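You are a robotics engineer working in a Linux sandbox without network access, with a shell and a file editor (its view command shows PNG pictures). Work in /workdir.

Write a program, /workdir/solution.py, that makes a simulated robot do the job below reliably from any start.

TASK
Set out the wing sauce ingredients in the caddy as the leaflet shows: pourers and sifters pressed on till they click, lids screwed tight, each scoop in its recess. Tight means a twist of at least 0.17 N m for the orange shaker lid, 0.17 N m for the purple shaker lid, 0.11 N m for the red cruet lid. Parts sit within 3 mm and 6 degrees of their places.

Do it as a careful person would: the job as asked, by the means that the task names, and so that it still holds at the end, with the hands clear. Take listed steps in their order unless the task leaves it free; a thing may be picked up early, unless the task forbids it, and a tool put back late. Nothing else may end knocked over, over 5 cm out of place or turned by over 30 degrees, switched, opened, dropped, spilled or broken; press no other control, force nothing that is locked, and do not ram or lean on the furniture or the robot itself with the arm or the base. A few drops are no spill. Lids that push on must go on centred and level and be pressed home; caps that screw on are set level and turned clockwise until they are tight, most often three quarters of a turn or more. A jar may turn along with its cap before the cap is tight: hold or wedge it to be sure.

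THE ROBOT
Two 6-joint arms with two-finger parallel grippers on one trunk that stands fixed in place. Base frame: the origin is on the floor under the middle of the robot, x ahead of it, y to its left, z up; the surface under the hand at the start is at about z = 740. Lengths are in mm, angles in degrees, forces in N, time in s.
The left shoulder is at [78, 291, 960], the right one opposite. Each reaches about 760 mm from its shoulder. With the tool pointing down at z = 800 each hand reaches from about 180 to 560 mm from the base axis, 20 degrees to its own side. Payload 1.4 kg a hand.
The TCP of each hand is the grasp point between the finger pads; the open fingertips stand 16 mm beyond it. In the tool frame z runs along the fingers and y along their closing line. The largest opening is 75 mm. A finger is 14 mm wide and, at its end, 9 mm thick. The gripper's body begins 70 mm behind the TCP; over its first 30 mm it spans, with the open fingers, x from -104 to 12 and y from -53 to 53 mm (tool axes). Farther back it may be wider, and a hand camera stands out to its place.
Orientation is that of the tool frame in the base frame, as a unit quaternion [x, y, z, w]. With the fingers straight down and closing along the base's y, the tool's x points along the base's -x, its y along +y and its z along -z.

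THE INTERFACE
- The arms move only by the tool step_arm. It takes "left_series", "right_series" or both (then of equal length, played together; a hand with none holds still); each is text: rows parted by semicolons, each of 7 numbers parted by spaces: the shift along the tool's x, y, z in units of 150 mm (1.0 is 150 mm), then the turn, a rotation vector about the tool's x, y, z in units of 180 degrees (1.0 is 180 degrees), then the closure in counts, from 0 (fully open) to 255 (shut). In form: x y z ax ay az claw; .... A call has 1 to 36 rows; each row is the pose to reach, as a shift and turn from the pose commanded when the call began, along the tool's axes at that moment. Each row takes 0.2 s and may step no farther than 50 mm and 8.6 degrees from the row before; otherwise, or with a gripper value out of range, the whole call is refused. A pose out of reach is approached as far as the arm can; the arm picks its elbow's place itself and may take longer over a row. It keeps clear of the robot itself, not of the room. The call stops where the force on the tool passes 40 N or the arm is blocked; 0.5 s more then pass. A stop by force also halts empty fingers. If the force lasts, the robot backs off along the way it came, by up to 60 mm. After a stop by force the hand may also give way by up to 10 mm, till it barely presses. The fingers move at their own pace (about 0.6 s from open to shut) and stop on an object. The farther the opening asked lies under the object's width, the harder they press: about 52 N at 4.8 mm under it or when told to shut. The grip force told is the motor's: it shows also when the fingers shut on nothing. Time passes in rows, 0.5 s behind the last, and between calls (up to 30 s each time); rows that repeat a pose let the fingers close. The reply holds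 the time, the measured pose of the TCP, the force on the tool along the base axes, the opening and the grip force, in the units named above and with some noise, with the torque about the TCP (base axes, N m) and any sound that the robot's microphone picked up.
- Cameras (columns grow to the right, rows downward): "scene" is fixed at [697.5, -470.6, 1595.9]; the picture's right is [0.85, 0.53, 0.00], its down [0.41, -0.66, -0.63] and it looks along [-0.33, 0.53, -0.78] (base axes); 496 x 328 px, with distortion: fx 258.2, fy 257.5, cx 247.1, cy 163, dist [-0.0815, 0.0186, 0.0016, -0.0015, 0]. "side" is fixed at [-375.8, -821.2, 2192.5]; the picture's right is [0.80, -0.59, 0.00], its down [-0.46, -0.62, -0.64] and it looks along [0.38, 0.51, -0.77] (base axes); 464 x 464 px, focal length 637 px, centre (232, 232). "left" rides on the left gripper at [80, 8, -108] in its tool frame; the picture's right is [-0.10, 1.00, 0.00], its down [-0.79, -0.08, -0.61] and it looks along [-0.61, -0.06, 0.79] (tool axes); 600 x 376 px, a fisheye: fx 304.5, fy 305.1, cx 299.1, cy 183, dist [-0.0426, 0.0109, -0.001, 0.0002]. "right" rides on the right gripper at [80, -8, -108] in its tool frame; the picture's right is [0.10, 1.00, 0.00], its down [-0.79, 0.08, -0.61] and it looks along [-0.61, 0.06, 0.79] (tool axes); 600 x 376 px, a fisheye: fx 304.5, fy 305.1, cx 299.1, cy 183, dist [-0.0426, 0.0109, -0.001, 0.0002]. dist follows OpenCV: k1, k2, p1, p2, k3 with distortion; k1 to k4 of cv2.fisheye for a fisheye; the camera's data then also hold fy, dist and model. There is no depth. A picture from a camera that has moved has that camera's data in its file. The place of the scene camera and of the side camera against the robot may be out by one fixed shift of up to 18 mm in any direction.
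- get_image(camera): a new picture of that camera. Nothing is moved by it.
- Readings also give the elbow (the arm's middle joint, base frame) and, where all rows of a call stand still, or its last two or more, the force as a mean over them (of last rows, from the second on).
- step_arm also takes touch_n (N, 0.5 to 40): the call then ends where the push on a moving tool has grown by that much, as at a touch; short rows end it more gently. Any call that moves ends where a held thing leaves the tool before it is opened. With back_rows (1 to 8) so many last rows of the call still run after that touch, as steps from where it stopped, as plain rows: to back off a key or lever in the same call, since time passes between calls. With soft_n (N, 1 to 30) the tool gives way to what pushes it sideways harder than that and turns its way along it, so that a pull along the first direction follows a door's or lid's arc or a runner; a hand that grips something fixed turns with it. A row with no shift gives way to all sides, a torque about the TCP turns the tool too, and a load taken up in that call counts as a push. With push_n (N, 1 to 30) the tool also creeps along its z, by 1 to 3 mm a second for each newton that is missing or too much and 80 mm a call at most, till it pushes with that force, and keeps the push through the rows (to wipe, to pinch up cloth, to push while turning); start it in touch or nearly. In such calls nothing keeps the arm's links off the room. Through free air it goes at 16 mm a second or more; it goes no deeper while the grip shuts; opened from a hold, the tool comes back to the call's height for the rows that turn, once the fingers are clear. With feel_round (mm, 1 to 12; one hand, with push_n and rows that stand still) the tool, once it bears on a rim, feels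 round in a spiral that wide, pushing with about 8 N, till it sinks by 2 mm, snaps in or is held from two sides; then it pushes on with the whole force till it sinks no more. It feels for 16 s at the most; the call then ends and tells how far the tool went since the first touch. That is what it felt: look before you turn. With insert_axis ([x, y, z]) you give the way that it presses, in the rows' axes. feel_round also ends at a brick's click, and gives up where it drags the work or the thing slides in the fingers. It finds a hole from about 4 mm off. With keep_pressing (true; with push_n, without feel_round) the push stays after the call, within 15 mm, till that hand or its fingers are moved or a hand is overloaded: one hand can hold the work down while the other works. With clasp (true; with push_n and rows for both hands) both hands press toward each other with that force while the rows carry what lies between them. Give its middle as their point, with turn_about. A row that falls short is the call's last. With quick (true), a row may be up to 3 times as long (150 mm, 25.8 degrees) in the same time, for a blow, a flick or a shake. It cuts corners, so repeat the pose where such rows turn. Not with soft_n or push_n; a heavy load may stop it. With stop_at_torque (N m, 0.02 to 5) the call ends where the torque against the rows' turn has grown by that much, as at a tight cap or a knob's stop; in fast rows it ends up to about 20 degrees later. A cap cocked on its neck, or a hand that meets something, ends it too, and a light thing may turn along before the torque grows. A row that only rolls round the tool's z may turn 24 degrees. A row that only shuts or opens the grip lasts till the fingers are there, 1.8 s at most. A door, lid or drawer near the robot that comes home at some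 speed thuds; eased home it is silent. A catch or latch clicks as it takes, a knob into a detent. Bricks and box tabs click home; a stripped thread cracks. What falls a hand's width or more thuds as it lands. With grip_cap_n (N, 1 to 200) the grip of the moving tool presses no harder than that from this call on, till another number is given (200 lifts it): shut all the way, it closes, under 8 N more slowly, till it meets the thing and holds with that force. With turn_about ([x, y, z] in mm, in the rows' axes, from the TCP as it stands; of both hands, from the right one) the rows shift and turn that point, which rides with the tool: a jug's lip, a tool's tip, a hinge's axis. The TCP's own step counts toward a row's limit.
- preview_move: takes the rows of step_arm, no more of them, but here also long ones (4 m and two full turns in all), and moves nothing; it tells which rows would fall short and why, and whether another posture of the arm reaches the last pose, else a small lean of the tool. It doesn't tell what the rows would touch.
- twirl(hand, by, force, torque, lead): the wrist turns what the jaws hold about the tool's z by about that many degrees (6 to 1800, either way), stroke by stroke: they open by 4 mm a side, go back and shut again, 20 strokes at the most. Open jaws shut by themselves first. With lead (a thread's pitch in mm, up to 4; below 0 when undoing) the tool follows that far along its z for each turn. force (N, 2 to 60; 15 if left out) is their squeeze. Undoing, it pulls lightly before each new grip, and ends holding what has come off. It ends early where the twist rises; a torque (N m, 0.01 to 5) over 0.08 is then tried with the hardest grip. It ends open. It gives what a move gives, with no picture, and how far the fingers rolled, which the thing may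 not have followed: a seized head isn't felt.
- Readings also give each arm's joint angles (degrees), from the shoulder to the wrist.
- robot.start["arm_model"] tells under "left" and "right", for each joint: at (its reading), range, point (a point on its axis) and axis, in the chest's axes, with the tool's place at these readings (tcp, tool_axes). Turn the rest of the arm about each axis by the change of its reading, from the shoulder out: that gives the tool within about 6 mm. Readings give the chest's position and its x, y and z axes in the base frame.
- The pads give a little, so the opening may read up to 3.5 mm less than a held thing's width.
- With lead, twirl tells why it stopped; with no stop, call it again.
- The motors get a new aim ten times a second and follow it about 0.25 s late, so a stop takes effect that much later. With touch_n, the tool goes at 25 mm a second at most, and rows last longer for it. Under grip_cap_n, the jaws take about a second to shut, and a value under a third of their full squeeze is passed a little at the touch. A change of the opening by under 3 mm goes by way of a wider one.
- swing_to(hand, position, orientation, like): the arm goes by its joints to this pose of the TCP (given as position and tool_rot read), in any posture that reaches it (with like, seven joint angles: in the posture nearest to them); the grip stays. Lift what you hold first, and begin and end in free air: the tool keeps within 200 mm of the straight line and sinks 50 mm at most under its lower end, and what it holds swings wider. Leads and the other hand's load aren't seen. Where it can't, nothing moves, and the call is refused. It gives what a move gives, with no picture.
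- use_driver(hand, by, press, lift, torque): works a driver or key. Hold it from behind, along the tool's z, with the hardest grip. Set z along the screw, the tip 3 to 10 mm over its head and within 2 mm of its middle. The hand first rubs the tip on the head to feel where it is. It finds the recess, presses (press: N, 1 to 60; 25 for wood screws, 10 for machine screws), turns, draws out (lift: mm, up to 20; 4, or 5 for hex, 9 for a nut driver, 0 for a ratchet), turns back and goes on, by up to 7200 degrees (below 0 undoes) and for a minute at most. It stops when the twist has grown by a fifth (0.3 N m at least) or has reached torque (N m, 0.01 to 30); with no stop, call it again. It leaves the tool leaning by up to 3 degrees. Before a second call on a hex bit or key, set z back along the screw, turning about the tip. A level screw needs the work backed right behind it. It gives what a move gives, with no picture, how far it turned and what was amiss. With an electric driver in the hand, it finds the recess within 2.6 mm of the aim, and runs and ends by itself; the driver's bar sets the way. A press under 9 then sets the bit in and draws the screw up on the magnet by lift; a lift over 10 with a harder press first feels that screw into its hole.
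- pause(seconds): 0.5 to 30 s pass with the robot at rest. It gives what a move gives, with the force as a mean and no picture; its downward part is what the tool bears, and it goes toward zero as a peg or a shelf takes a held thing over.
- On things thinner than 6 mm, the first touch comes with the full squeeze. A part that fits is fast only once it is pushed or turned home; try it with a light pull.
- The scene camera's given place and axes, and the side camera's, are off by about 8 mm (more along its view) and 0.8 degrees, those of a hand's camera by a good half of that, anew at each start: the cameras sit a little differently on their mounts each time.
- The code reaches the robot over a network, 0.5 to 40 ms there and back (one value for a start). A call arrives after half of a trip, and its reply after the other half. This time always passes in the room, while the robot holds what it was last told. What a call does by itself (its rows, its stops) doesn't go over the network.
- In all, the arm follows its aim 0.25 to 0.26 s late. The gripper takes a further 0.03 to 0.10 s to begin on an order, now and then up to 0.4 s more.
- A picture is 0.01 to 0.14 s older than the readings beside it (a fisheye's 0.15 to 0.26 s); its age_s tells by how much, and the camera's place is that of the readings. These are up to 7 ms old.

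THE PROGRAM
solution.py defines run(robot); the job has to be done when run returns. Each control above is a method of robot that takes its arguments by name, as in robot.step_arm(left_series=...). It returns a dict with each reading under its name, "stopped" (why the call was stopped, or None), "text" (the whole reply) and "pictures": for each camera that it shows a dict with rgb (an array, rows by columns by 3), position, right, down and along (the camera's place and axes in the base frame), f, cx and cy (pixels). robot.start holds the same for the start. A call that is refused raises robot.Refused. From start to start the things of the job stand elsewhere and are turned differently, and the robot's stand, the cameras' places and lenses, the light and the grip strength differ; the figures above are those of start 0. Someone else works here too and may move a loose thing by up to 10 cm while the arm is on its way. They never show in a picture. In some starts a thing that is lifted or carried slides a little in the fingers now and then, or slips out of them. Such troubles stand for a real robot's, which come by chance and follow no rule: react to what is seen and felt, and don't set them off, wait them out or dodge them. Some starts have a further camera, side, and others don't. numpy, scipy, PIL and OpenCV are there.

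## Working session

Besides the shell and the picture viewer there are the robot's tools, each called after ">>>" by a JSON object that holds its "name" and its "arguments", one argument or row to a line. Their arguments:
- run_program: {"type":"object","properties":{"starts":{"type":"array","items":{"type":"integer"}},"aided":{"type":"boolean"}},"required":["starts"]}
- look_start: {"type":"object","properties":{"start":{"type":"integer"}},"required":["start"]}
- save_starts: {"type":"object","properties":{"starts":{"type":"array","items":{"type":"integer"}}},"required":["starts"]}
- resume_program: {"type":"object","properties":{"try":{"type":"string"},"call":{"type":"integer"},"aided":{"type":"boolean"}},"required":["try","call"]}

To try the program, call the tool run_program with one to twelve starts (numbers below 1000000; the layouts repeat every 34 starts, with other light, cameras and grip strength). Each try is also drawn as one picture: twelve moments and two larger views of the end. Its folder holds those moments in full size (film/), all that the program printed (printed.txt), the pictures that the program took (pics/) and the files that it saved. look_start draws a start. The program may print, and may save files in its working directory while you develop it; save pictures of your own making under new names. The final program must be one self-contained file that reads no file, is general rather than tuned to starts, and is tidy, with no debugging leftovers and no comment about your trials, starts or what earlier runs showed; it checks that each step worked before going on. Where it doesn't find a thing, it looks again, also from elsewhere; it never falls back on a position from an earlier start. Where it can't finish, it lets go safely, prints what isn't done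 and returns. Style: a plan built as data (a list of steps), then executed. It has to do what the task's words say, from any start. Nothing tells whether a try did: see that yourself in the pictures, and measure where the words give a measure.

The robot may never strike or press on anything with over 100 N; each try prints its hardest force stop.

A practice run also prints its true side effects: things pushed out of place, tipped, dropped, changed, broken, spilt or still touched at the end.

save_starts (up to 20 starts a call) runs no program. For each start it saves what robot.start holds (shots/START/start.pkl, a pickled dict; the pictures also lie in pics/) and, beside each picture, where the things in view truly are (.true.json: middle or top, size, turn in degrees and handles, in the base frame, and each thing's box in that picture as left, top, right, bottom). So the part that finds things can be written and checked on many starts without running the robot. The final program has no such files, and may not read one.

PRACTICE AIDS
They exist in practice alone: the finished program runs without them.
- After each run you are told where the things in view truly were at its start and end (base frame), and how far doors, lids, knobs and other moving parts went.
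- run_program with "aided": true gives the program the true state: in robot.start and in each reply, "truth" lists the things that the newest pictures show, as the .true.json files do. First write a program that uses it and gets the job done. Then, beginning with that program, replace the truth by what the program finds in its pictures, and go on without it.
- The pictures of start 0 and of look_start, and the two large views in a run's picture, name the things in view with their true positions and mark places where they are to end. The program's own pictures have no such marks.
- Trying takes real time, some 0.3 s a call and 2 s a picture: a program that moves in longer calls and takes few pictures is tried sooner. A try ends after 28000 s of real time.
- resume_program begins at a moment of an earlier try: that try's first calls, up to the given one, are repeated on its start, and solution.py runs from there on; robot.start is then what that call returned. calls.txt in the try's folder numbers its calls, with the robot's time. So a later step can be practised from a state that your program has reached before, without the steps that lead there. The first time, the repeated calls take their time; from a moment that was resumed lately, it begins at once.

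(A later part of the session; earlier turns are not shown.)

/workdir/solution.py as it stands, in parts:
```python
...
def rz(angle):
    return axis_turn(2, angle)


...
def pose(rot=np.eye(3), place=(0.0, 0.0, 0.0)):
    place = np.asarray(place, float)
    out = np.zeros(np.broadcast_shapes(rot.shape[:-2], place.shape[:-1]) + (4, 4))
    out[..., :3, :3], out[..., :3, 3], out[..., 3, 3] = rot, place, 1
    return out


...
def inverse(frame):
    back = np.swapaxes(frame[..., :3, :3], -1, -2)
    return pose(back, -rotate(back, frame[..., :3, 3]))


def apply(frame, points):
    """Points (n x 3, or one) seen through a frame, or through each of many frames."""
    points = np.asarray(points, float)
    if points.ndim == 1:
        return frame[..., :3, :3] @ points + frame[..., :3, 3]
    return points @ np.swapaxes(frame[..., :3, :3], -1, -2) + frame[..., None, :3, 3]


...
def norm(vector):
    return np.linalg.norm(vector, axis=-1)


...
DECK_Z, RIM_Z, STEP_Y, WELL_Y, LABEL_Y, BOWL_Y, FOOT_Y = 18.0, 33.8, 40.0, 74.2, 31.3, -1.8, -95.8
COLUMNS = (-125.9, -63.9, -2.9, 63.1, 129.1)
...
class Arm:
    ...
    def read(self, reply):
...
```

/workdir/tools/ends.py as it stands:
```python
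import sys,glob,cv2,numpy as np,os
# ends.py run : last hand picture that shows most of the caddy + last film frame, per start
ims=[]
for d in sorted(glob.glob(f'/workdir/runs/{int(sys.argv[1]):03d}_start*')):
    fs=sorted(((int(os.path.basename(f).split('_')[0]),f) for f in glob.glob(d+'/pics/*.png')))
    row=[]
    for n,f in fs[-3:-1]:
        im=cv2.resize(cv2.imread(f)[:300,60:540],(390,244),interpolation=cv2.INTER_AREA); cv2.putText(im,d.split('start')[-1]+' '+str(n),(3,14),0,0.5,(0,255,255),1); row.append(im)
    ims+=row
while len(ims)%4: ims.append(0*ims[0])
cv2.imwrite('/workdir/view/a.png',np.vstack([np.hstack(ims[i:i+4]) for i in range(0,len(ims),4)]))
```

>>> {"name": "run_program", "arguments": {
  "starts": [1020,1021,1022,1023,1024,1025,1026,1027,1028,1029],
  "aided": false
}}

```text
start 1020: the program ran to its end; ended at 2162 s after 1048 calls; force stops 0; side effects: none; picture: runs/043_start1020/film.png
truly, at the start (base frame, mm): bamboo caddy middle [380.0, 159.0, 757.0], turned -91.0 degrees; soy cruet middle [434.0, 489.0, 805.0], turned -63.0 degrees; vinegar cruet middle [303.0, 439.0, 807.0], turned 92.0 degrees; ginger shaker middle [295.0, 616.0, 784.0], turned 0.0 degrees; garlic shaker middle [615.0, 501.0, 787.0], turned -62.0 degrees; maple cruet middle [528.0, 499.0, 808.0], turned 59.0 degrees; half tablespoon scoop middle [345.0, -57.0, 752.0], turned -99.0 degrees; half teaspoon scoop middle [402.0, -312.0, 748.0], turned -61.0 degrees; teaspoon scoop middle [264.0, -183.0, 752.0], turned -73.0 degrees; tablespoon scoop middle [220.0, -35.0, 750.0], turned -180.0 degrees; blue pourer middle [277.0, -313.0, 754.0], turned 118.0 degrees; beige pourer middle [528.0, -92.0, 758.0], turned 131.0 degrees;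 yellow sifter middle [528.0, -316.0, 745.0], turned -118.0 degrees; orange shaker lid middle [540.0, 106.0, 750.0], turned 82.0 degrees; white sifter middle [455.0, -72.0, 749.0], turned -90.0 degrees; purple shaker lid middle [620.0, -170.0, 750.0], turned -39.0 degrees
truly, at the end (base frame, mm): bamboo caddy middle [380.0, 159.0, 757.0], turned -91.0 degrees; soy cruet middle [456.0, 284.0, 811.0], turned -99.0 degrees; vinegar cruet middle [456.0, 221.0, 813.0], turned 52.0 degrees; ginger shaker middle [454.0, 160.0, 794.0], turned -4.0 degrees; garlic shaker middle [452.0, 94.0, 797.0], turned -93.0 degrees; maple cruet middle [451.0, 28.0, 814.0], turned -4.0 degrees; half tablespoon scoop middle [337.0, 224.0, 761.0], turned -92.0 degrees; half teaspoon scoop middle [331.0, 164.0, 761.0], turned -92.0 degrees; teaspoon scoop middle [332.0, 99.0, 761.0], turned -91.0 degrees; tablespoon scoop middle [332.0, 32.0, 763.0], turned -92.0 degrees; blue pourer middle [456.0, 284.0, 876.0], turned -173.0 degrees; beige pourer middle [456.0, 221.0, 880.0], turned 145.0 degrees; yellow sifter middle [454.0, 160.0, 836.0], turned -100.0 degrees; orange shaker lid middle [454.0, 160.0, 835.0], turned -16.0 degrees; white sifter middle [452.0, 94.0, 842.0], turned -112.0 degrees; purple shaker lid middle [452.0, 94.0, 841.0], turned -102.0 degrees
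ginger shaker: it does not go in
The caddy is set out.

start 1021: the program ran to its end; ended at 2137 s after 1109 calls; force stops 0; side effects: none; picture: runs/043_start1021/film.png
truly, at the start (base frame, mm): bamboo caddy middle [500.0, 10.0, 757.0], turned -90.0 degrees; soy cruet middle [735.0, 318.0, 801.0], turned -6.0 degrees; vinegar cruet middle [360.0, 335.0, 807.0], turned 131.0 degrees; ginger shaker middle [425.0, 256.0, 788.0], turned -78.0 degrees; garlic shaker middle [474.0, 486.0, 787.0], turned -159.0 degrees; maple cruet middle [555.0, 268.0, 808.0], turned 77.0 degrees; half tablespoon scoop middle [437.0, -223.0, 752.0], turned -90.0 degrees; half teaspoon scoop middle [406.0, -393.0, 752.0], turned 84.0 degrees; teaspoon scoop middle [436.0, -277.0, 752.0], turned -90.0 degrees; tablespoon scoop middle [569.0, -312.0, 754.0], turned -95.0 degrees; blue pourer middle [403.0, -467.0, 754.0], turned -47.0 degrees; beige pourer middle [644.0, -166.0, 754.0], turned 79.0 degrees; yellow sifter middle [710.0, -413.0, 745.0], turned 82.0 degrees; orange shaker lid middle [580.0, -464.0, 750.0], turned 64.0 degrees; white sifter middle [714.0, -284.0, 745.0], turned 174.0 degrees; purple shaker lid middle [339.0, -37.0, 750.0], turned -124.0 degrees
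truly, at the end (base frame, mm): bamboo caddy middle [500.0, 10.0, 757.0], turned -90.0 degrees; soy cruet middle [573.0, 137.0, 811.0], turned -47.0 degrees; vinegar cruet middle [573.0, 75.0, 813.0], turned 97.0 degrees; ginger shaker middle [574.0, 14.0, 794.0], turned -92.0 degrees; garlic shaker middle [575.0, -52.0, 797.0], turned -92.0 degrees; maple cruet middle [575.0, -119.0, 814.0], turned 89.0 degrees; half tablespoon scoop middle [454.0, 75.0, 761.0], turned -90.0 degrees; half teaspoon scoop middle [452.0, 14.0, 761.0], turned -90.0 degrees; teaspoon scoop middle [453.0, -53.0, 761.0], turned -90.0 degrees; tablespoon scoop middle [456.0, -119.0, 763.0], turned -90.0 degrees; blue pourer middle [573.0, 137.0, 876.0], turned 74.0 degrees; beige pourer middle [573.0, 75.0, 880.0], turned 65.0 degrees; yellow sifter middle [574.0, 14.0, 836.0], turned 157.0 degrees; orange shaker lid middle [574.0, 14.0, 835.0], turned 93.0 degrees; white sifter middle [575.0, -52.0, 842.0], turned 160.0 degrees; purple shaker lid middle [575.0, -52.0, 841.0], turned -175.0 degrees
garlic shaker: there is no free way
maple cruet: it slipped out of the fingers
beige pourer: it is not where it was
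white sifter: it does not go in
The caddy is set out.

start 1022: the program ran to its end; ended at 1747 s after 959 calls; force stops 0; side effects: none; picture: runs/043_start1022/film.png
truly, at the start (base frame, mm): bamboo caddy middle [375.0, 22.0, 757.0], turned -89.0 degrees; soy cruet middle [444.0, 421.0, 805.0], turned -91.0 degrees; vinegar cruet middle [431.0, 494.0, 803.0], turned -82.0 degrees; ginger shaker middle [303.0, 298.0, 788.0], turned 83.0 degrees; garlic shaker middle [391.0, 320.0, 791.0], turned -146.0 degrees; maple cruet middle [482.0, 233.0, 808.0], turned 87.0 degrees; half tablespoon scoop middle [337.0, -223.0, 752.0], turned -90.0 degrees; half teaspoon scoop middle [306.0, -354.0, 752.0], turned 130.0 degrees; teaspoon scoop middle [336.0, -277.0, 752.0], turned -90.0 degrees; tablespoon scoop middle [293.0, -450.0, 750.0], turned 92.0 degrees; blue pourer middle [591.0, -457.0, 754.0], turned 59.0 degrees; beige pourer middle [516.0, -209.0, 758.0], turned -165.0 degrees; yellow sifter middle [590.0, -328.0, 745.0], turned -45.0 degrees; orange shaker lid middle [413.0, -369.0, 754.0], turned 59.0 degrees; white sifter middle [489.0, -345.0, 749.0], turned 86.0 degrees; purple shaker lid middle [540.0, -20.0, 750.0], turned -86.0 degrees
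truly, at the end (base frame, mm): bamboo caddy middle [375.0, 22.0, 757.0], turned -89.0 degrees; soy cruet middle [448.0, 150.0, 811.0], turned -128.0 degrees; vinegar cruet middle [449.0, 87.0, 813.0], turned -149.0 degrees; ginger shaker middle [450.0, 25.0, 794.0], turned 88.0 degrees; garlic shaker middle [450.0, -40.0, 797.0], turned 179.0 degrees; maple cruet middle [451.0, -106.0, 814.0], turned 89.0 degrees; half tablespoon scoop middle [328.0, 85.0, 761.0], turned -90.0 degrees; half teaspoon scoop middle [327.0, 25.0, 761.0], turned -89.0 degrees; teaspoon scoop middle [329.0, -42.0, 761.0], turned -90.0 degrees; tablespoon scoop middle [332.0, -108.0, 763.0], turned -90.0 degrees; blue pourer middle [448.0, 149.0, 876.0], turned 137.0 degrees; beige pourer middle [449.0, 87.0, 880.0], turned 172.0 degrees; yellow sifter middle [450.0, 25.0, 836.0], turned 54.0 degrees; orange shaker lid middle [450.0, 25.0, 835.0], turned 89.0 degrees; white sifter middle [450.0, -40.0, 842.0], turned 158.0 degrees; purple shaker lid middle [450.0, -40.0, 841.0], turned 176.0 degrees
maple cruet: stopped in row 7 (left hand): the held thing left the tool; the commanded pose is now the measured one
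The caddy is set out.

start 1023: the program ran to its end; ended at 1935 s after 1052 calls; force stops 0; side effects: none; picture: runs/043_start1023/film.png
truly, at the start (base frame, mm): bamboo caddy middle [526.0, 48.0, 757.0], turned 86.0 degrees; soy cruet middle [671.0, 568.0, 801.0], turned 19.0 degrees; vinegar cruet middle [604.0, 406.0, 807.0], turned -65.0 degrees; ginger shaker middle [461.0, 306.0, 788.0], turned 150.0 degrees; garlic shaker middle [535.0, 538.0, 787.0], turned 178.0 degrees; maple cruet middle [543.0, 290.0, 808.0], turned -67.0 degrees; half tablespoon scoop middle [437.0, -173.0, 752.0], turned -90.0 degrees; half teaspoon scoop middle [547.0, -422.0, 748.0], turned -92.0 degrees; teaspoon scoop middle [605.0, -251.0, 752.0], turned 83.0 degrees; tablespoon scoop middle [439.0, -283.0, 754.0], turned -90.0 degrees; blue pourer middle [378.0, -433.0, 754.0], turned -59.0 degrees; beige pourer middle [366.0, -23.0, 754.0], turned 125.0 degrees; yellow sifter middle [315.0, -216.0, 745.0], turned -103.0 degrees; orange shaker lid middle [639.0, -174.0, 754.0], turned -17.0 degrees; white sifter middle [566.0, -330.0, 749.0], turned 179.0 degrees; purple shaker lid middle [720.0, -246.0, 750.0], turned 75.0 degrees
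truly, at the end (base frame, mm): bamboo caddy middle [526.0, 48.0, 757.0], turned 86.0 degrees; soy cruet middle [443.0, -72.0, 811.0], turned -55.0 degrees; vinegar cruet middle [449.0, -12.0, 813.0], turned -94.0 degrees; ginger shaker middle [451.0, 51.0, 794.0], turned 84.0 degrees; garlic shaker middle [456.0, 116.0, 797.0], turned 84.0 degrees; maple cruet middle [461.0, 182.0, 814.0], turned -96.0 degrees; half tablespoon scoop middle [568.0, -19.0, 761.0], turned 86.0 degrees; half teaspoon scoop middle [573.0, 40.0, 761.0], turned 86.0 degrees; teaspoon scoop middle [577.0, 107.0, 761.0], turned 86.0 degrees; tablespoon scoop middle [577.0, 173.0, 763.0], turned 86.0 degrees; blue pourer middle [443.0, -72.0, 876.0], turned -44.0 degrees; beige pourer middle [449.0, -12.0, 880.0], turned 91.0 degrees; yellow sifter middle [451.0, 51.0, 836.0], turned -69.0 degrees; orange shaker lid middle [451.0, 51.0, 835.0], turned -71.0 degrees; white sifter middle [456.0, 116.0, 842.0], turned -62.0 degrees; purple shaker lid middle [456.0, 116.0, 841.0], turned 42.0 degrees
teaspoon scoop: the hold does not suit the place
garlic shaker: stopped in row 7 (left hand): the held thing left the tool; the commanded pose is now the measured one
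garlic shaker: it is not where it was
The caddy is set out.

start 1024: the program ran to its end; ended at 1757 s after 945 calls; force stops 0; side effects: none; picture: runs/043_start1024/film.png
truly, at the start (base frame, mm): bamboo caddy middle [450.0, 210.0, 757.0], turned -90.0 degrees; soy cruet middle [319.0, 480.0, 805.0], turned -110.0 degrees; vinegar cruet middle [423.0, 691.0, 803.0], turned 137.0 degrees; ginger shaker middle [278.0, 324.0, 784.0], turned 115.0 degrees; garlic shaker middle [544.0, 540.0, 791.0], turned 93.0 degrees; maple cruet middle [763.0, 495.0, 804.0], turned -131.0 degrees; half tablespoon scoop middle [511.0, -252.0, 748.0], turned 79.0 degrees; half teaspoon scoop middle [385.0, -187.0, 752.0], turned -90.0 degrees; teaspoon scoop middle [386.0, -77.0, 752.0], turned -90.0 degrees; tablespoon scoop middle [389.0, -133.0, 754.0], turned -90.0 degrees; blue pourer middle [367.0, -262.0, 754.0], turned 59.0 degrees; beige pourer middle [617.0, 144.0, 754.0], turned -158.0 degrees; yellow sifter middle [664.0, -44.0, 745.0], turned 144.0 degrees; orange shaker lid middle [582.0, -165.0, 754.0], turned -109.0 degrees; white sifter middle [271.0, -106.0, 745.0], turned 156.0 degrees; purple shaker lid middle [490.0, -21.0, 754.0], turned -10.0 degrees
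truly, at the end (base frame, mm): bamboo caddy middle [450.0, 210.0, 757.0], turned -90.0 degrees; soy cruet middle [523.0, 337.0, 811.0], turned -145.0 degrees; vinegar cruet middle [525.0, 275.0, 813.0], turned 88.0 degrees; ginger shaker middle [523.0, 213.0, 794.0], turned 88.0 degrees; garlic shaker middle [523.0, 148.0, 797.0], turned -1.0 degrees; maple cruet middle [524.0, 81.0, 814.0], turned 177.0 degrees; half tablespoon scoop middle [406.0, 274.0, 761.0], turned -90.0 degrees; half teaspoon scoop middle [402.0, 212.0, 761.0], turned -90.0 degrees; teaspoon scoop middle [403.0, 147.0, 761.0], turned -90.0 degrees; tablespoon scoop middle [406.0, 81.0, 763.0], turned -90.0 degrees; blue pourer middle [523.0, 337.0, 876.0], turned 135.0 degrees; beige pourer middle [525.0, 275.0, 880.0], turned -83.0 degrees; yellow sifter middle [523.0, 213.0, 836.0], turned 112.0 degrees; orange shaker lid middle [523.0, 213.0, 835.0], turned 163.0 degrees; white sifter middle [523.0, 148.0, 842.0], turned -126.0 degrees; purple shaker lid middle [523.0, 148.0, 841.0], turned -106.0 degrees
The caddy is set out.

start 1025: the program ran to its end; ended at 1642 s after 879 calls; force stops 0; side effects: none; picture: runs/043_start1025/film.png
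truly, at the start (base frame, mm): bamboo caddy middle [328.0, 116.0, 757.0], turned -91.0 degrees; soy cruet middle [621.0, 375.0, 801.0], turned 34.0 degrees; vinegar cruet middle [343.0, 471.0, 807.0], turned -116.0 degrees; ginger shaker middle [257.0, 478.0, 788.0], turned -150.0 degrees; garlic shaker middle [473.0, 346.0, 791.0], turned 30.0 degrees; maple cruet middle [333.0, 572.0, 804.0], turned 162.0 degrees; half tablespoon scoop middle [287.0, -123.0, 752.0], turned -90.0 degrees; half teaspoon scoop middle [285.0, -287.0, 752.0], turned -90.0 degrees; teaspoon scoop middle [430.0, -274.0, 752.0], turned -97.0 degrees; tablespoon scoop middle [291.0, -195.0, 754.0], turned -67.0 degrees; blue pourer middle [420.0, -361.0, 754.0], turned -108.0 degrees; beige pourer middle [563.0, -271.0, 754.0], turned 174.0 degrees; yellow sifter middle [314.0, -351.0, 745.0], turned -110.0 degrees; orange shaker lid middle [482.0, -156.0, 754.0], turned -175.0 degrees; white sifter middle [529.0, 157.0, 745.0], turned 55.0 degrees; purple shaker lid middle [492.0, -9.0, 750.0], turned -20.0 degrees
truly, at the end (base frame, mm): bamboo caddy middle [328.0, 116.0, 757.0], turned -91.0 degrees; soy cruet middle [404.0, 240.0, 811.0], turned 12.0 degrees; vinegar cruet middle [404.0, 179.0, 813.0], turned 178.0 degrees; ginger shaker middle [401.0, 117.0, 794.0], turned 87.0 degrees; garlic shaker middle [400.0, 51.0, 797.0], turned -3.0 degrees; maple cruet middle [399.0, -15.0, 814.0], turned 87.0 degrees; half tablespoon scoop middle [283.0, 181.0, 761.0], turned -91.0 degrees; half teaspoon scoop middle [279.0, 120.0, 761.0], turned -91.0 degrees; teaspoon scoop middle [280.0, 54.0, 761.0], turned -91.0 degrees; tablespoon scoop middle [283.0, -11.0, 763.0], turned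 -92.0 degrees; blue pourer middle [404.0, 240.0, 876.0], turned -94.0 degrees; beige pourer middle [404.0, 179.0, 880.0], turned -128.0 degrees; yellow sifter middle [401.0, 117.0, 836.0], turned 63.0 degrees; orange shaker lid middle [401.0, 117.0, 835.0], turned 175.0 degrees; white sifter middle [400.0, 51.0, 842.0], turned 33.0 degrees; purple shaker lid middle [400.0, 51.0, 841.0], turned -72.0 degrees
The caddy is set out.

start 1026: the program ran to its end; ended at 1720 s after 902 calls; force stops 0; side effects: none; picture: runs/043_start1026/film.png
truly, at the start (base frame, mm): bamboo caddy middle [395.0, 75.0, 757.0], turned -89.0 degrees; soy cruet middle [445.0, 304.0, 805.0], turned 119.0 degrees; vinegar cruet middle [373.0, 289.0, 807.0], turned 114.0 degrees; ginger shaker middle [344.0, 379.0, 788.0], turned 172.0 degrees; garlic shaker middle [416.0, 398.0, 791.0], turned 104.0 degrees; maple cruet middle [337.0, 521.0, 804.0], turned 2.0 degrees; half tablespoon scoop middle [244.0, -67.0, 748.0], turned 2.0 degrees; half teaspoon scoop middle [335.0, -337.0, 752.0], turned -90.0 degrees; teaspoon scoop middle [336.0, -227.0, 752.0], turned -90.0 degrees; tablespoon scoop middle [615.0, -252.0, 750.0], turned -1.0 degrees; blue pourer middle [407.0, -180.0, 758.0], turned 69.0 degrees; beige pourer middle [549.0, -41.0, 754.0], turned 116.0 degrees; yellow sifter middle [613.0, -399.0, 745.0], turned 139.0 degrees; orange shaker lid middle [383.0, -421.0, 750.0], turned 153.0 degrees; white sifter middle [299.0, -401.0, 745.0], turned 60.0 degrees; purple shaker lid middle [527.0, -216.0, 754.0], turned -78.0 degrees
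truly, at the end (base frame, mm): bamboo caddy middle [394.0, 75.0, 757.0], turned -89.0 degrees; soy cruet middle [465.0, 203.0, 811.0], turned 106.0 degrees; vinegar cruet middle [468.0, 141.0, 813.0], turned 76.0 degrees; ginger shaker middle [468.0, 81.0, 794.0], turned 89.0 degrees; garlic shaker middle [470.0, 15.0, 797.0], turned 0.0 degrees; maple cruet middle [472.0, -52.0, 814.0], turned -91.0 degrees; half tablespoon scoop middle [347.0, 138.0, 761.0], turned -89.0 degrees; half teaspoon scoop middle [346.0, 78.0, 761.0], turned -89.0 degrees; teaspoon scoop middle [348.0, 12.0, 761.0], turned -89.0 degrees; tablespoon scoop middle [353.0, -55.0, 763.0], turned -88.0 degrees; blue pourer middle [465.0, 203.0, 876.0], turned 135.0 degrees; beige pourer middle [468.0, 141.0, 880.0], turned 72.0 degrees; yellow sifter middle [468.0, 81.0, 836.0], turned -149.0 degrees; orange shaker lid middle [468.0, 81.0, 835.0], turned -161.0 degrees; white sifter middle [470.0, 15.0, 842.0], turned -126.0 degrees; purple shaker lid middle [470.0, 15.0, 841.0], turned -88.0 degrees
half tablespoon scoop: it is not where it was
The caddy is set out.

start 1027: the program ran to its end; ended at 1851 s after 959 calls; force stops 0; side effects: none; picture: runs/043_start1027/film.png
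truly, at the start (base frame, mm): bamboo caddy middle [400.0, 110.0, 757.0], turned -90.0 degrees; soy cruet middle [430.0, 567.0, 801.0], turned -74.0 degrees; vinegar cruet middle [535.0, 459.0, 807.0], turned 106.0 degrees; ginger shaker middle [525.0, 362.0, 788.0], turned -77.0 degrees; garlic shaker middle [427.0, 342.0, 791.0], turned 20.0 degrees; maple cruet middle [458.0, 427.0, 808.0], turned 167.0 degrees; half tablespoon scoop middle [337.0, -123.0, 752.0], turned -90.0 degrees; half teaspoon scoop middle [499.0, -321.0, 752.0], turned -56.0 degrees; teaspoon scoop middle [601.0, -161.0, 748.0], turned -171.0 degrees; tablespoon scoop middle [339.0, -233.0, 754.0], turned -90.0 degrees; blue pourer middle [278.0, -349.0, 754.0], turned -160.0 degrees; beige pourer middle [617.0, -259.0, 754.0], turned -171.0 degrees; yellow sifter middle [352.0, -347.0, 745.0], turned 166.0 degrees; orange shaker lid middle [460.0, -121.0, 754.0], turned -35.0 degrees; white sifter middle [575.0, 240.0, 745.0], turned 130.0 degrees; purple shaker lid middle [214.0, 91.0, 750.0], turned -55.0 degrees
truly, at the end (base frame, mm): bamboo caddy middle [400.0, 110.0, 757.0], turned -90.0 degrees; soy cruet middle [473.0, 236.0, 811.0], turned -123.0 degrees; vinegar cruet middle [475.0, 174.0, 813.0], turned 43.0 degrees; ginger shaker middle [473.0, 113.0, 794.0], turned -92.0 degrees; garlic shaker middle [473.0, 48.0, 797.0], turned -1.0 degrees; maple cruet middle [475.0, -19.0, 814.0], turned 88.0 degrees; half tablespoon scoop middle [355.0, 174.0, 761.0], turned -90.0 degrees; half teaspoon scoop middle [354.0, 114.0, 761.0], turned -90.0 degrees; teaspoon scoop middle [352.0, 47.0, 761.0], turned -90.0 degrees; tablespoon scoop middle [356.0, -19.0, 763.0], turned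 -90.0 degrees; blue pourer middle [473.0, 236.0, 876.0], turned -93.0 degrees; beige pourer middle [475.0, 174.0, 880.0], turned -172.0 degrees; yellow sifter middle [473.0, 113.0, 836.0], turned -48.0 degrees; orange shaker lid middle [473.0, 113.0, 835.0], turned -135.0 degrees; white sifter middle [473.0, 48.0, 842.0], turned 81.0 degrees; purple shaker lid middle [473.0, 48.0, 841.0], turned -84.0 degrees
garlic shaker: stopped in row 7 (left hand): the held thing left the tool; the commanded pose is now the measured one
garlic shaker: it is not where it was
The caddy is set out.

start 1028: the program ran to its end; ended at 1748 s after 932 calls; force stops 0; side effects: none; picture: runs/043_start1028/film.png
truly, at the start (base frame, mm): bamboo caddy middle [487.0, 65.0, 757.0], turned -180.0 degrees; soy cruet middle [425.0, 548.0, 801.0], turned -84.0 degrees; vinegar cruet middle [535.0, 441.0, 807.0], turned -81.0 degrees; ginger shaker middle [514.0, 306.0, 788.0], turned -179.0 degrees; garlic shaker middle [388.0, 420.0, 791.0], turned 138.0 degrees; maple cruet middle [635.0, 334.0, 808.0], turned -22.0 degrees; half tablespoon scoop middle [437.0, -173.0, 752.0], turned -90.0 degrees; half teaspoon scoop middle [326.0, -123.0, 748.0], turned -172.0 degrees; teaspoon scoop middle [436.0, -227.0, 752.0], turned -90.0 degrees; tablespoon scoop middle [445.0, -427.0, 750.0], turned -109.0 degrees; blue pourer middle [609.0, -411.0, 754.0], turned -67.0 degrees; beige pourer middle [627.0, -187.0, 758.0], turned -104.0 degrees; yellow sifter middle [554.0, -413.0, 745.0], turned 85.0 degrees; orange shaker lid middle [717.0, -232.0, 750.0], turned 22.0 degrees; white sifter middle [470.0, -101.0, 745.0], turned -105.0 degrees; purple shaker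 lid middle [557.0, -100.0, 750.0], turned -118.0 degrees
truly, at the end (base frame, mm): bamboo caddy middle [487.0, 65.0, 757.0], turned -180.0 degrees; soy cruet middle [614.0, -8.0, 811.0], turned -154.0 degrees; vinegar cruet middle [552.0, -9.0, 813.0], turned -121.0 degrees; ginger shaker middle [490.0, -10.0, 794.0], turned 88.0 degrees; garlic shaker middle [424.0, -10.0, 797.0], turned 89.0 degrees; maple cruet middle [358.0, -9.0, 814.0], turned -92.0 degrees; half tablespoon scoop middle [551.0, 111.0, 761.0], turned -179.0 degrees; half teaspoon scoop middle [489.0, 114.0, 761.0], turned -180.0 degrees; teaspoon scoop middle [424.0, 111.0, 761.0], turned -179.0 degrees; tablespoon scoop middle [358.0, 108.0, 763.0], turned -179.0 degrees; blue pourer middle [614.0, -8.0, 876.0], turned 18.0 degrees; beige pourer middle [552.0, -9.0, 880.0], turned -98.0 degrees; yellow sifter middle [490.0, -10.0, 836.0], turned 145.0 degrees; orange shaker lid middle [490.0, -10.0, 835.0], turned -47.0 degrees; white sifter middle [424.0, -10.0, 842.0], turned 179.0 degrees; purple shaker lid middle [424.0, -10.0, 841.0], turned 86.0 degrees
The caddy is set out.

start 1029: the program ran to its end; ended at 1884 s after 1014 calls; force stops 0; side effects: none; picture: runs/043_start1029/film.png
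truly, at the start (base frame, mm): bamboo caddy middle [429.0, 219.0, 757.0], turned 6.0 degrees; soy cruet middle [695.0, 511.0, 801.0], turned 111.0 degrees; vinegar cruet middle [501.0, 698.0, 803.0], turned -170.0 degrees; ginger shaker middle [504.0, 445.0, 788.0], turned 170.0 degrees; garlic shaker middle [333.0, 467.0, 791.0], turned 42.0 degrees; maple cruet middle [280.0, 561.0, 808.0], turned 36.0 degrees; half tablespoon scoop middle [337.0, -23.0, 752.0], turned -90.0 degrees; half teaspoon scoop middle [305.0, -244.0, 753.0], turned -40.0 degrees; teaspoon scoop middle [575.0, -264.0, 748.0], turned 103.0 degrees; tablespoon scoop middle [415.0, -135.0, 754.0], turned -91.0 degrees; blue pourer middle [221.0, -47.0, 754.0], turned 113.0 degrees; beige pourer middle [284.0, 40.0, 754.0], turned -115.0 degrees; yellow sifter middle [349.0, 33.0, 745.0], turned -76.0 degrees; orange shaker lid middle [614.0, -98.0, 750.0], turned -76.0 degrees; white sifter middle [473.0, -61.0, 749.0], turned 152.0 degrees; purple shaker lid middle [542.0, 51.0, 750.0], turned 88.0 degrees
truly, at the end (base frame, mm): bamboo caddy middle [429.0, 219.0, 757.0], turned 6.0 degrees; soy cruet middle [295.0, 280.0, 811.0], turned 38.0 degrees; vinegar cruet middle [358.0, 285.0, 813.0], turned 146.0 degrees; ginger shaker middle [417.0, 292.0, 794.0], turned -176.0 degrees; garlic shaker middle [483.0, 300.0, 797.0], turned 5.0 degrees; maple cruet middle [549.0, 307.0, 814.0], turned 3.0 degrees; half tablespoon scoop middle [369.0, 169.0, 761.0], turned 6.0 degrees; half teaspoon scoop middle [430.0, 173.0, 761.0], turned 6.0 degrees; teaspoon scoop middle [496.0, 181.0, 761.0], turned 6.0 degrees; tablespoon scoop middle [561.0, 188.0, 763.0], turned 6.0 degrees; blue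 pourer middle [295.0, 280.0, 876.0], turned -140.0 degrees; beige pourer middle [358.0, 285.0, 880.0], turned -29.0 degrees; yellow sifter middle [417.0, 292.0, 836.0], turned -1.0 degrees; orange shaker lid middle [417.0, 292.0, 835.0], turned -102.0 degrees; white sifter middle [483.0, 300.0, 842.0], turned -171.0 degrees; purple shaker lid middle [483.0, 300.0, 841.0], turned 64.0 degrees
white sifter: it is not where it was
The caddy is set out.
```

```bash
cd /workdir; cmp solution.py dev/old/solution_043.py && cmp solution.py runs/043_start1020/solution.py && echo same; ./py <<'E'
T={1020:"380 159 -91|456 284|456 221|454 160|452 94|451 28|337 224 -92|331 164 -92|332 99 -91|332 32 -92",
1021:"500 10 -90|573 137|573 75|574 14|575 -52|575 -119|454 75 -90|452 14 -90|453 -53 -90|456 -119 -90",
1022:"375 22 -89|448 150|449 87|450 25|450 -40|451 -106|328 85 -90|327 25 -89|329 -42 -90|332 -108 -90",
1023:"526 48 86|443 -72|449 -12|451 51|456 116|461 182|568 -19 86|573 40 86|577 107 86|577 173 86",
1024:"450 210 -90|523 337|525 275|523 213|523 148|524 81|406 274 -90|402 212 -90|403 147 -90|406 81 -90",
1025:"328 116 -91|404 240|404 179|401 117|400 51|399 -15|283 181 -91|279 120 -91|280 54 -91|283 -11 -92",
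1026:"394 75 -89|465 203|468 141|468 81|470 15|472 -52|347 138 -89|346 78 -89|348 12 -89|353 -55 -88",
1027:"400 110 -90|473 236|475 174|473 113|473 48|475 -19|355 174 -90|354 114 -90|352 47 -90|356 -19 -90",
1028:"487 65 -180|614 -8|552 -9|490 -10|424 -10|358 -9|551 111 -179|489 114 -180|424 111 -179|358 108 -179",
1029:"429 219 6|295 280|358 285|417 292|483 300|549 307|369 169 6|430 173 6|496 181 6|561 188 6"}
P=[]
for s,t in T.items():
    R=[list(map(float,x.split())) for x in t.split('|')]; C=pose(rz(R[0][2]),[*R[0][:2],0])
    P.append([apply(inverse(C),[*r[:2],0])[:2] for r in R[1:]])
P=np.array(P); nom=np.array([[c,WELL_Y] for c in COLUMNS]+[[c,m] for c,m in zip(COLUMNS[1:],np.median(P[:,5:,1],0))])
for s,p in zip(T,P): print(s,np.round(norm(p-nom),1))
E
python3 - <<'E'
import glob,cv2,numpy as np
ims=[]
for d in sorted(glob.glob('/workdir/runs/043_start*')):
    im=cv2.imread(sorted(glob.glob(d+'/film/*.png'))[-1]); hsv=cv2.cvtColor(im,cv2.COLOR_BGR2HSV)
    m=((hsv[...,0]>122)&(hsv[...,0]<145)&(hsv[...,1]>110)&(hsv[...,2]>50)).astype(np.float32); y,x=np.unravel_index(cv2.GaussianBlur(m,(0,0),4).argmax(),m.shape)
    c=cv2.getRectSubPix(im,(130,130),(float(x+10),float(y+15))); c=cv2.resize(c,(312,312),interpolation=cv2.INTER_CUBIC); cv2.putText(c,d[-4:],(3,16),0,0.6,(0,255,255),2); ims.append(c)
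cv2.imwrite('/workdir/view/b.png',np.vstack([np.hstack(ims[:5]),np.hstack(ims[5:])]))
E
python3 tools/ends.py 43
```

```text
same
1020 [0.6 0.9 0.7 1.2 1.1 1.8 1.7 2.3 2.2]
1021 [1.6 1.6 1.1 1.4 0.8 1.1 1.1 0.1 0.1]
1022 [1.3 0.9 1.5 0.4 0.5 0.1 0.9 0.2 1.3]
1023 [0.5 2.1 1.1 0.4 0.  0.7 1.9 0.7 2. ]
1024 [1.6 1.4 1.2 1.6 0.2 1.9 0.9 0.1 0.1]
1025 [0.7 0.8 1.4 1.2 1.1 0.4 1.1 0.3 1.8]
1026 [1.3 1.2 1.8 1.9 1.7 0.1 0.9 0.9 0.8]
1027 [1.2 0.8 1.2 1.6 0.8 0.9 2.3 1.  0.1]
1028 [1.6 1.1 0.8 0.8 0.2 0.1 1.4 1.  1. ]
1029 [1.1 1.2 1.4 1.2 1.  2.6 2.3 2.2 1.2]
```

View /workdir/view/a.png

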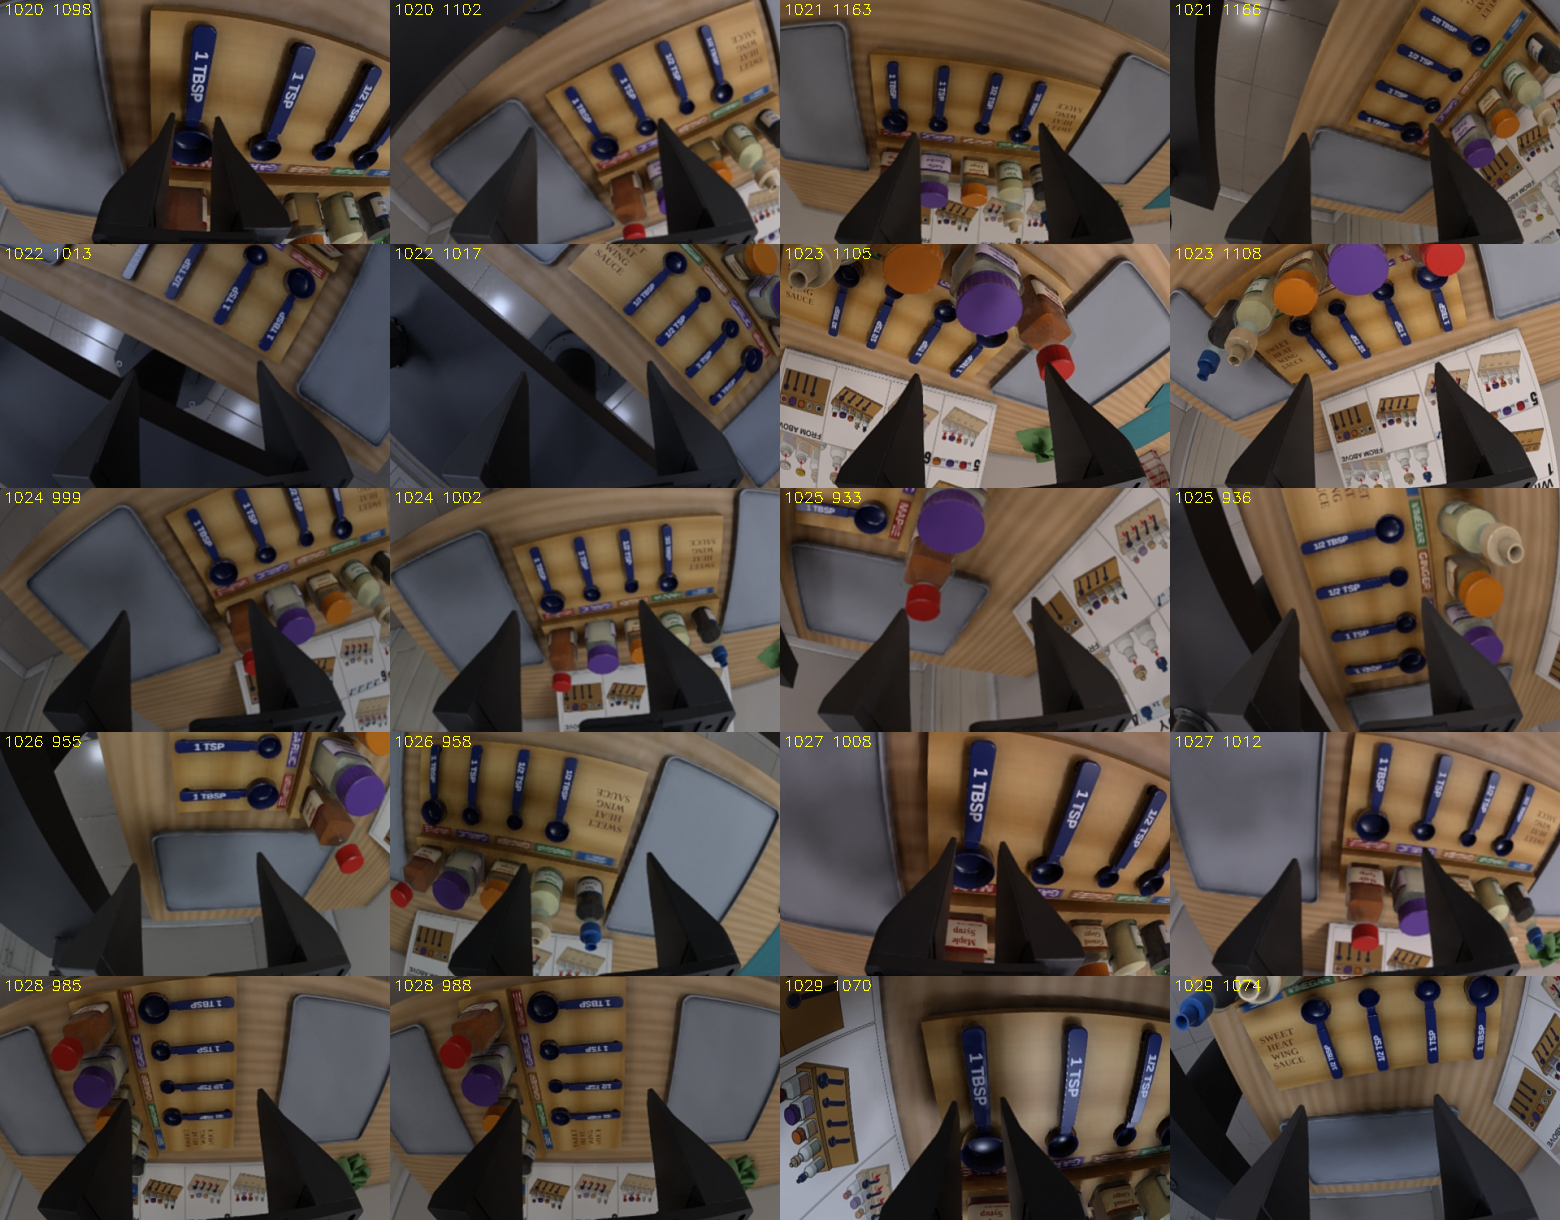

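View /workdir/view/b.png

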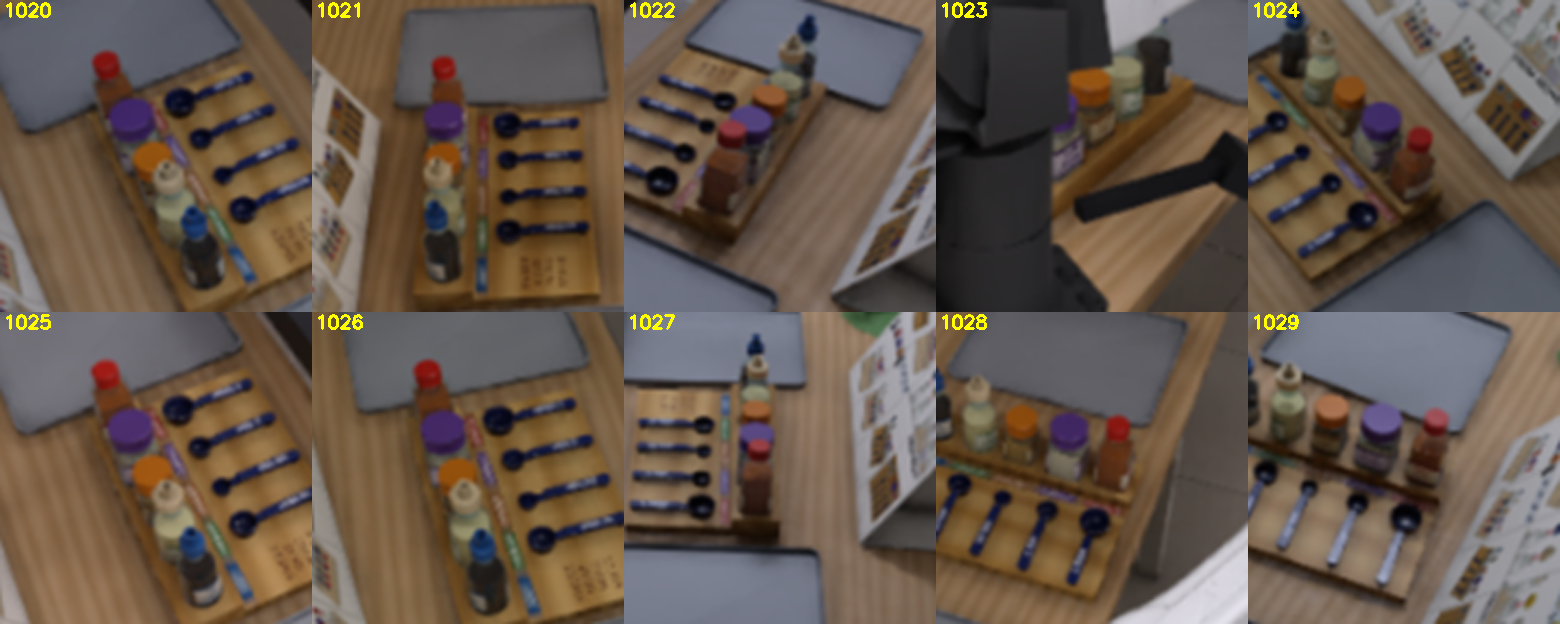

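```bash
cd /workdir && cmp solution.py dev/old/solution_043.py && echo "identical to the tried version" && python3 -c "import ast;ast.parse(open('solution.py').read());print('parses')" && wc -l solution.py && grep -nE "open\(|pickle|np\.load|imread|truth|\.save\(|imwrite" solution.py | head; ls -d */ | head -20
```

```text
identical to the tried version
parses
2750 solution.py
1260:    def is_open(self, *pair):
1268:            corners.append(next(node for node in way[::-1] if self.is_open(corners[-1], node)))
1275:            blocked = next((pair for pair in zip(way, way[1:]) if not self.is_open(*pair)), None)
dev/
pics/
runs/
shots/
src/
start0/
tmp/
tools/
view/
```

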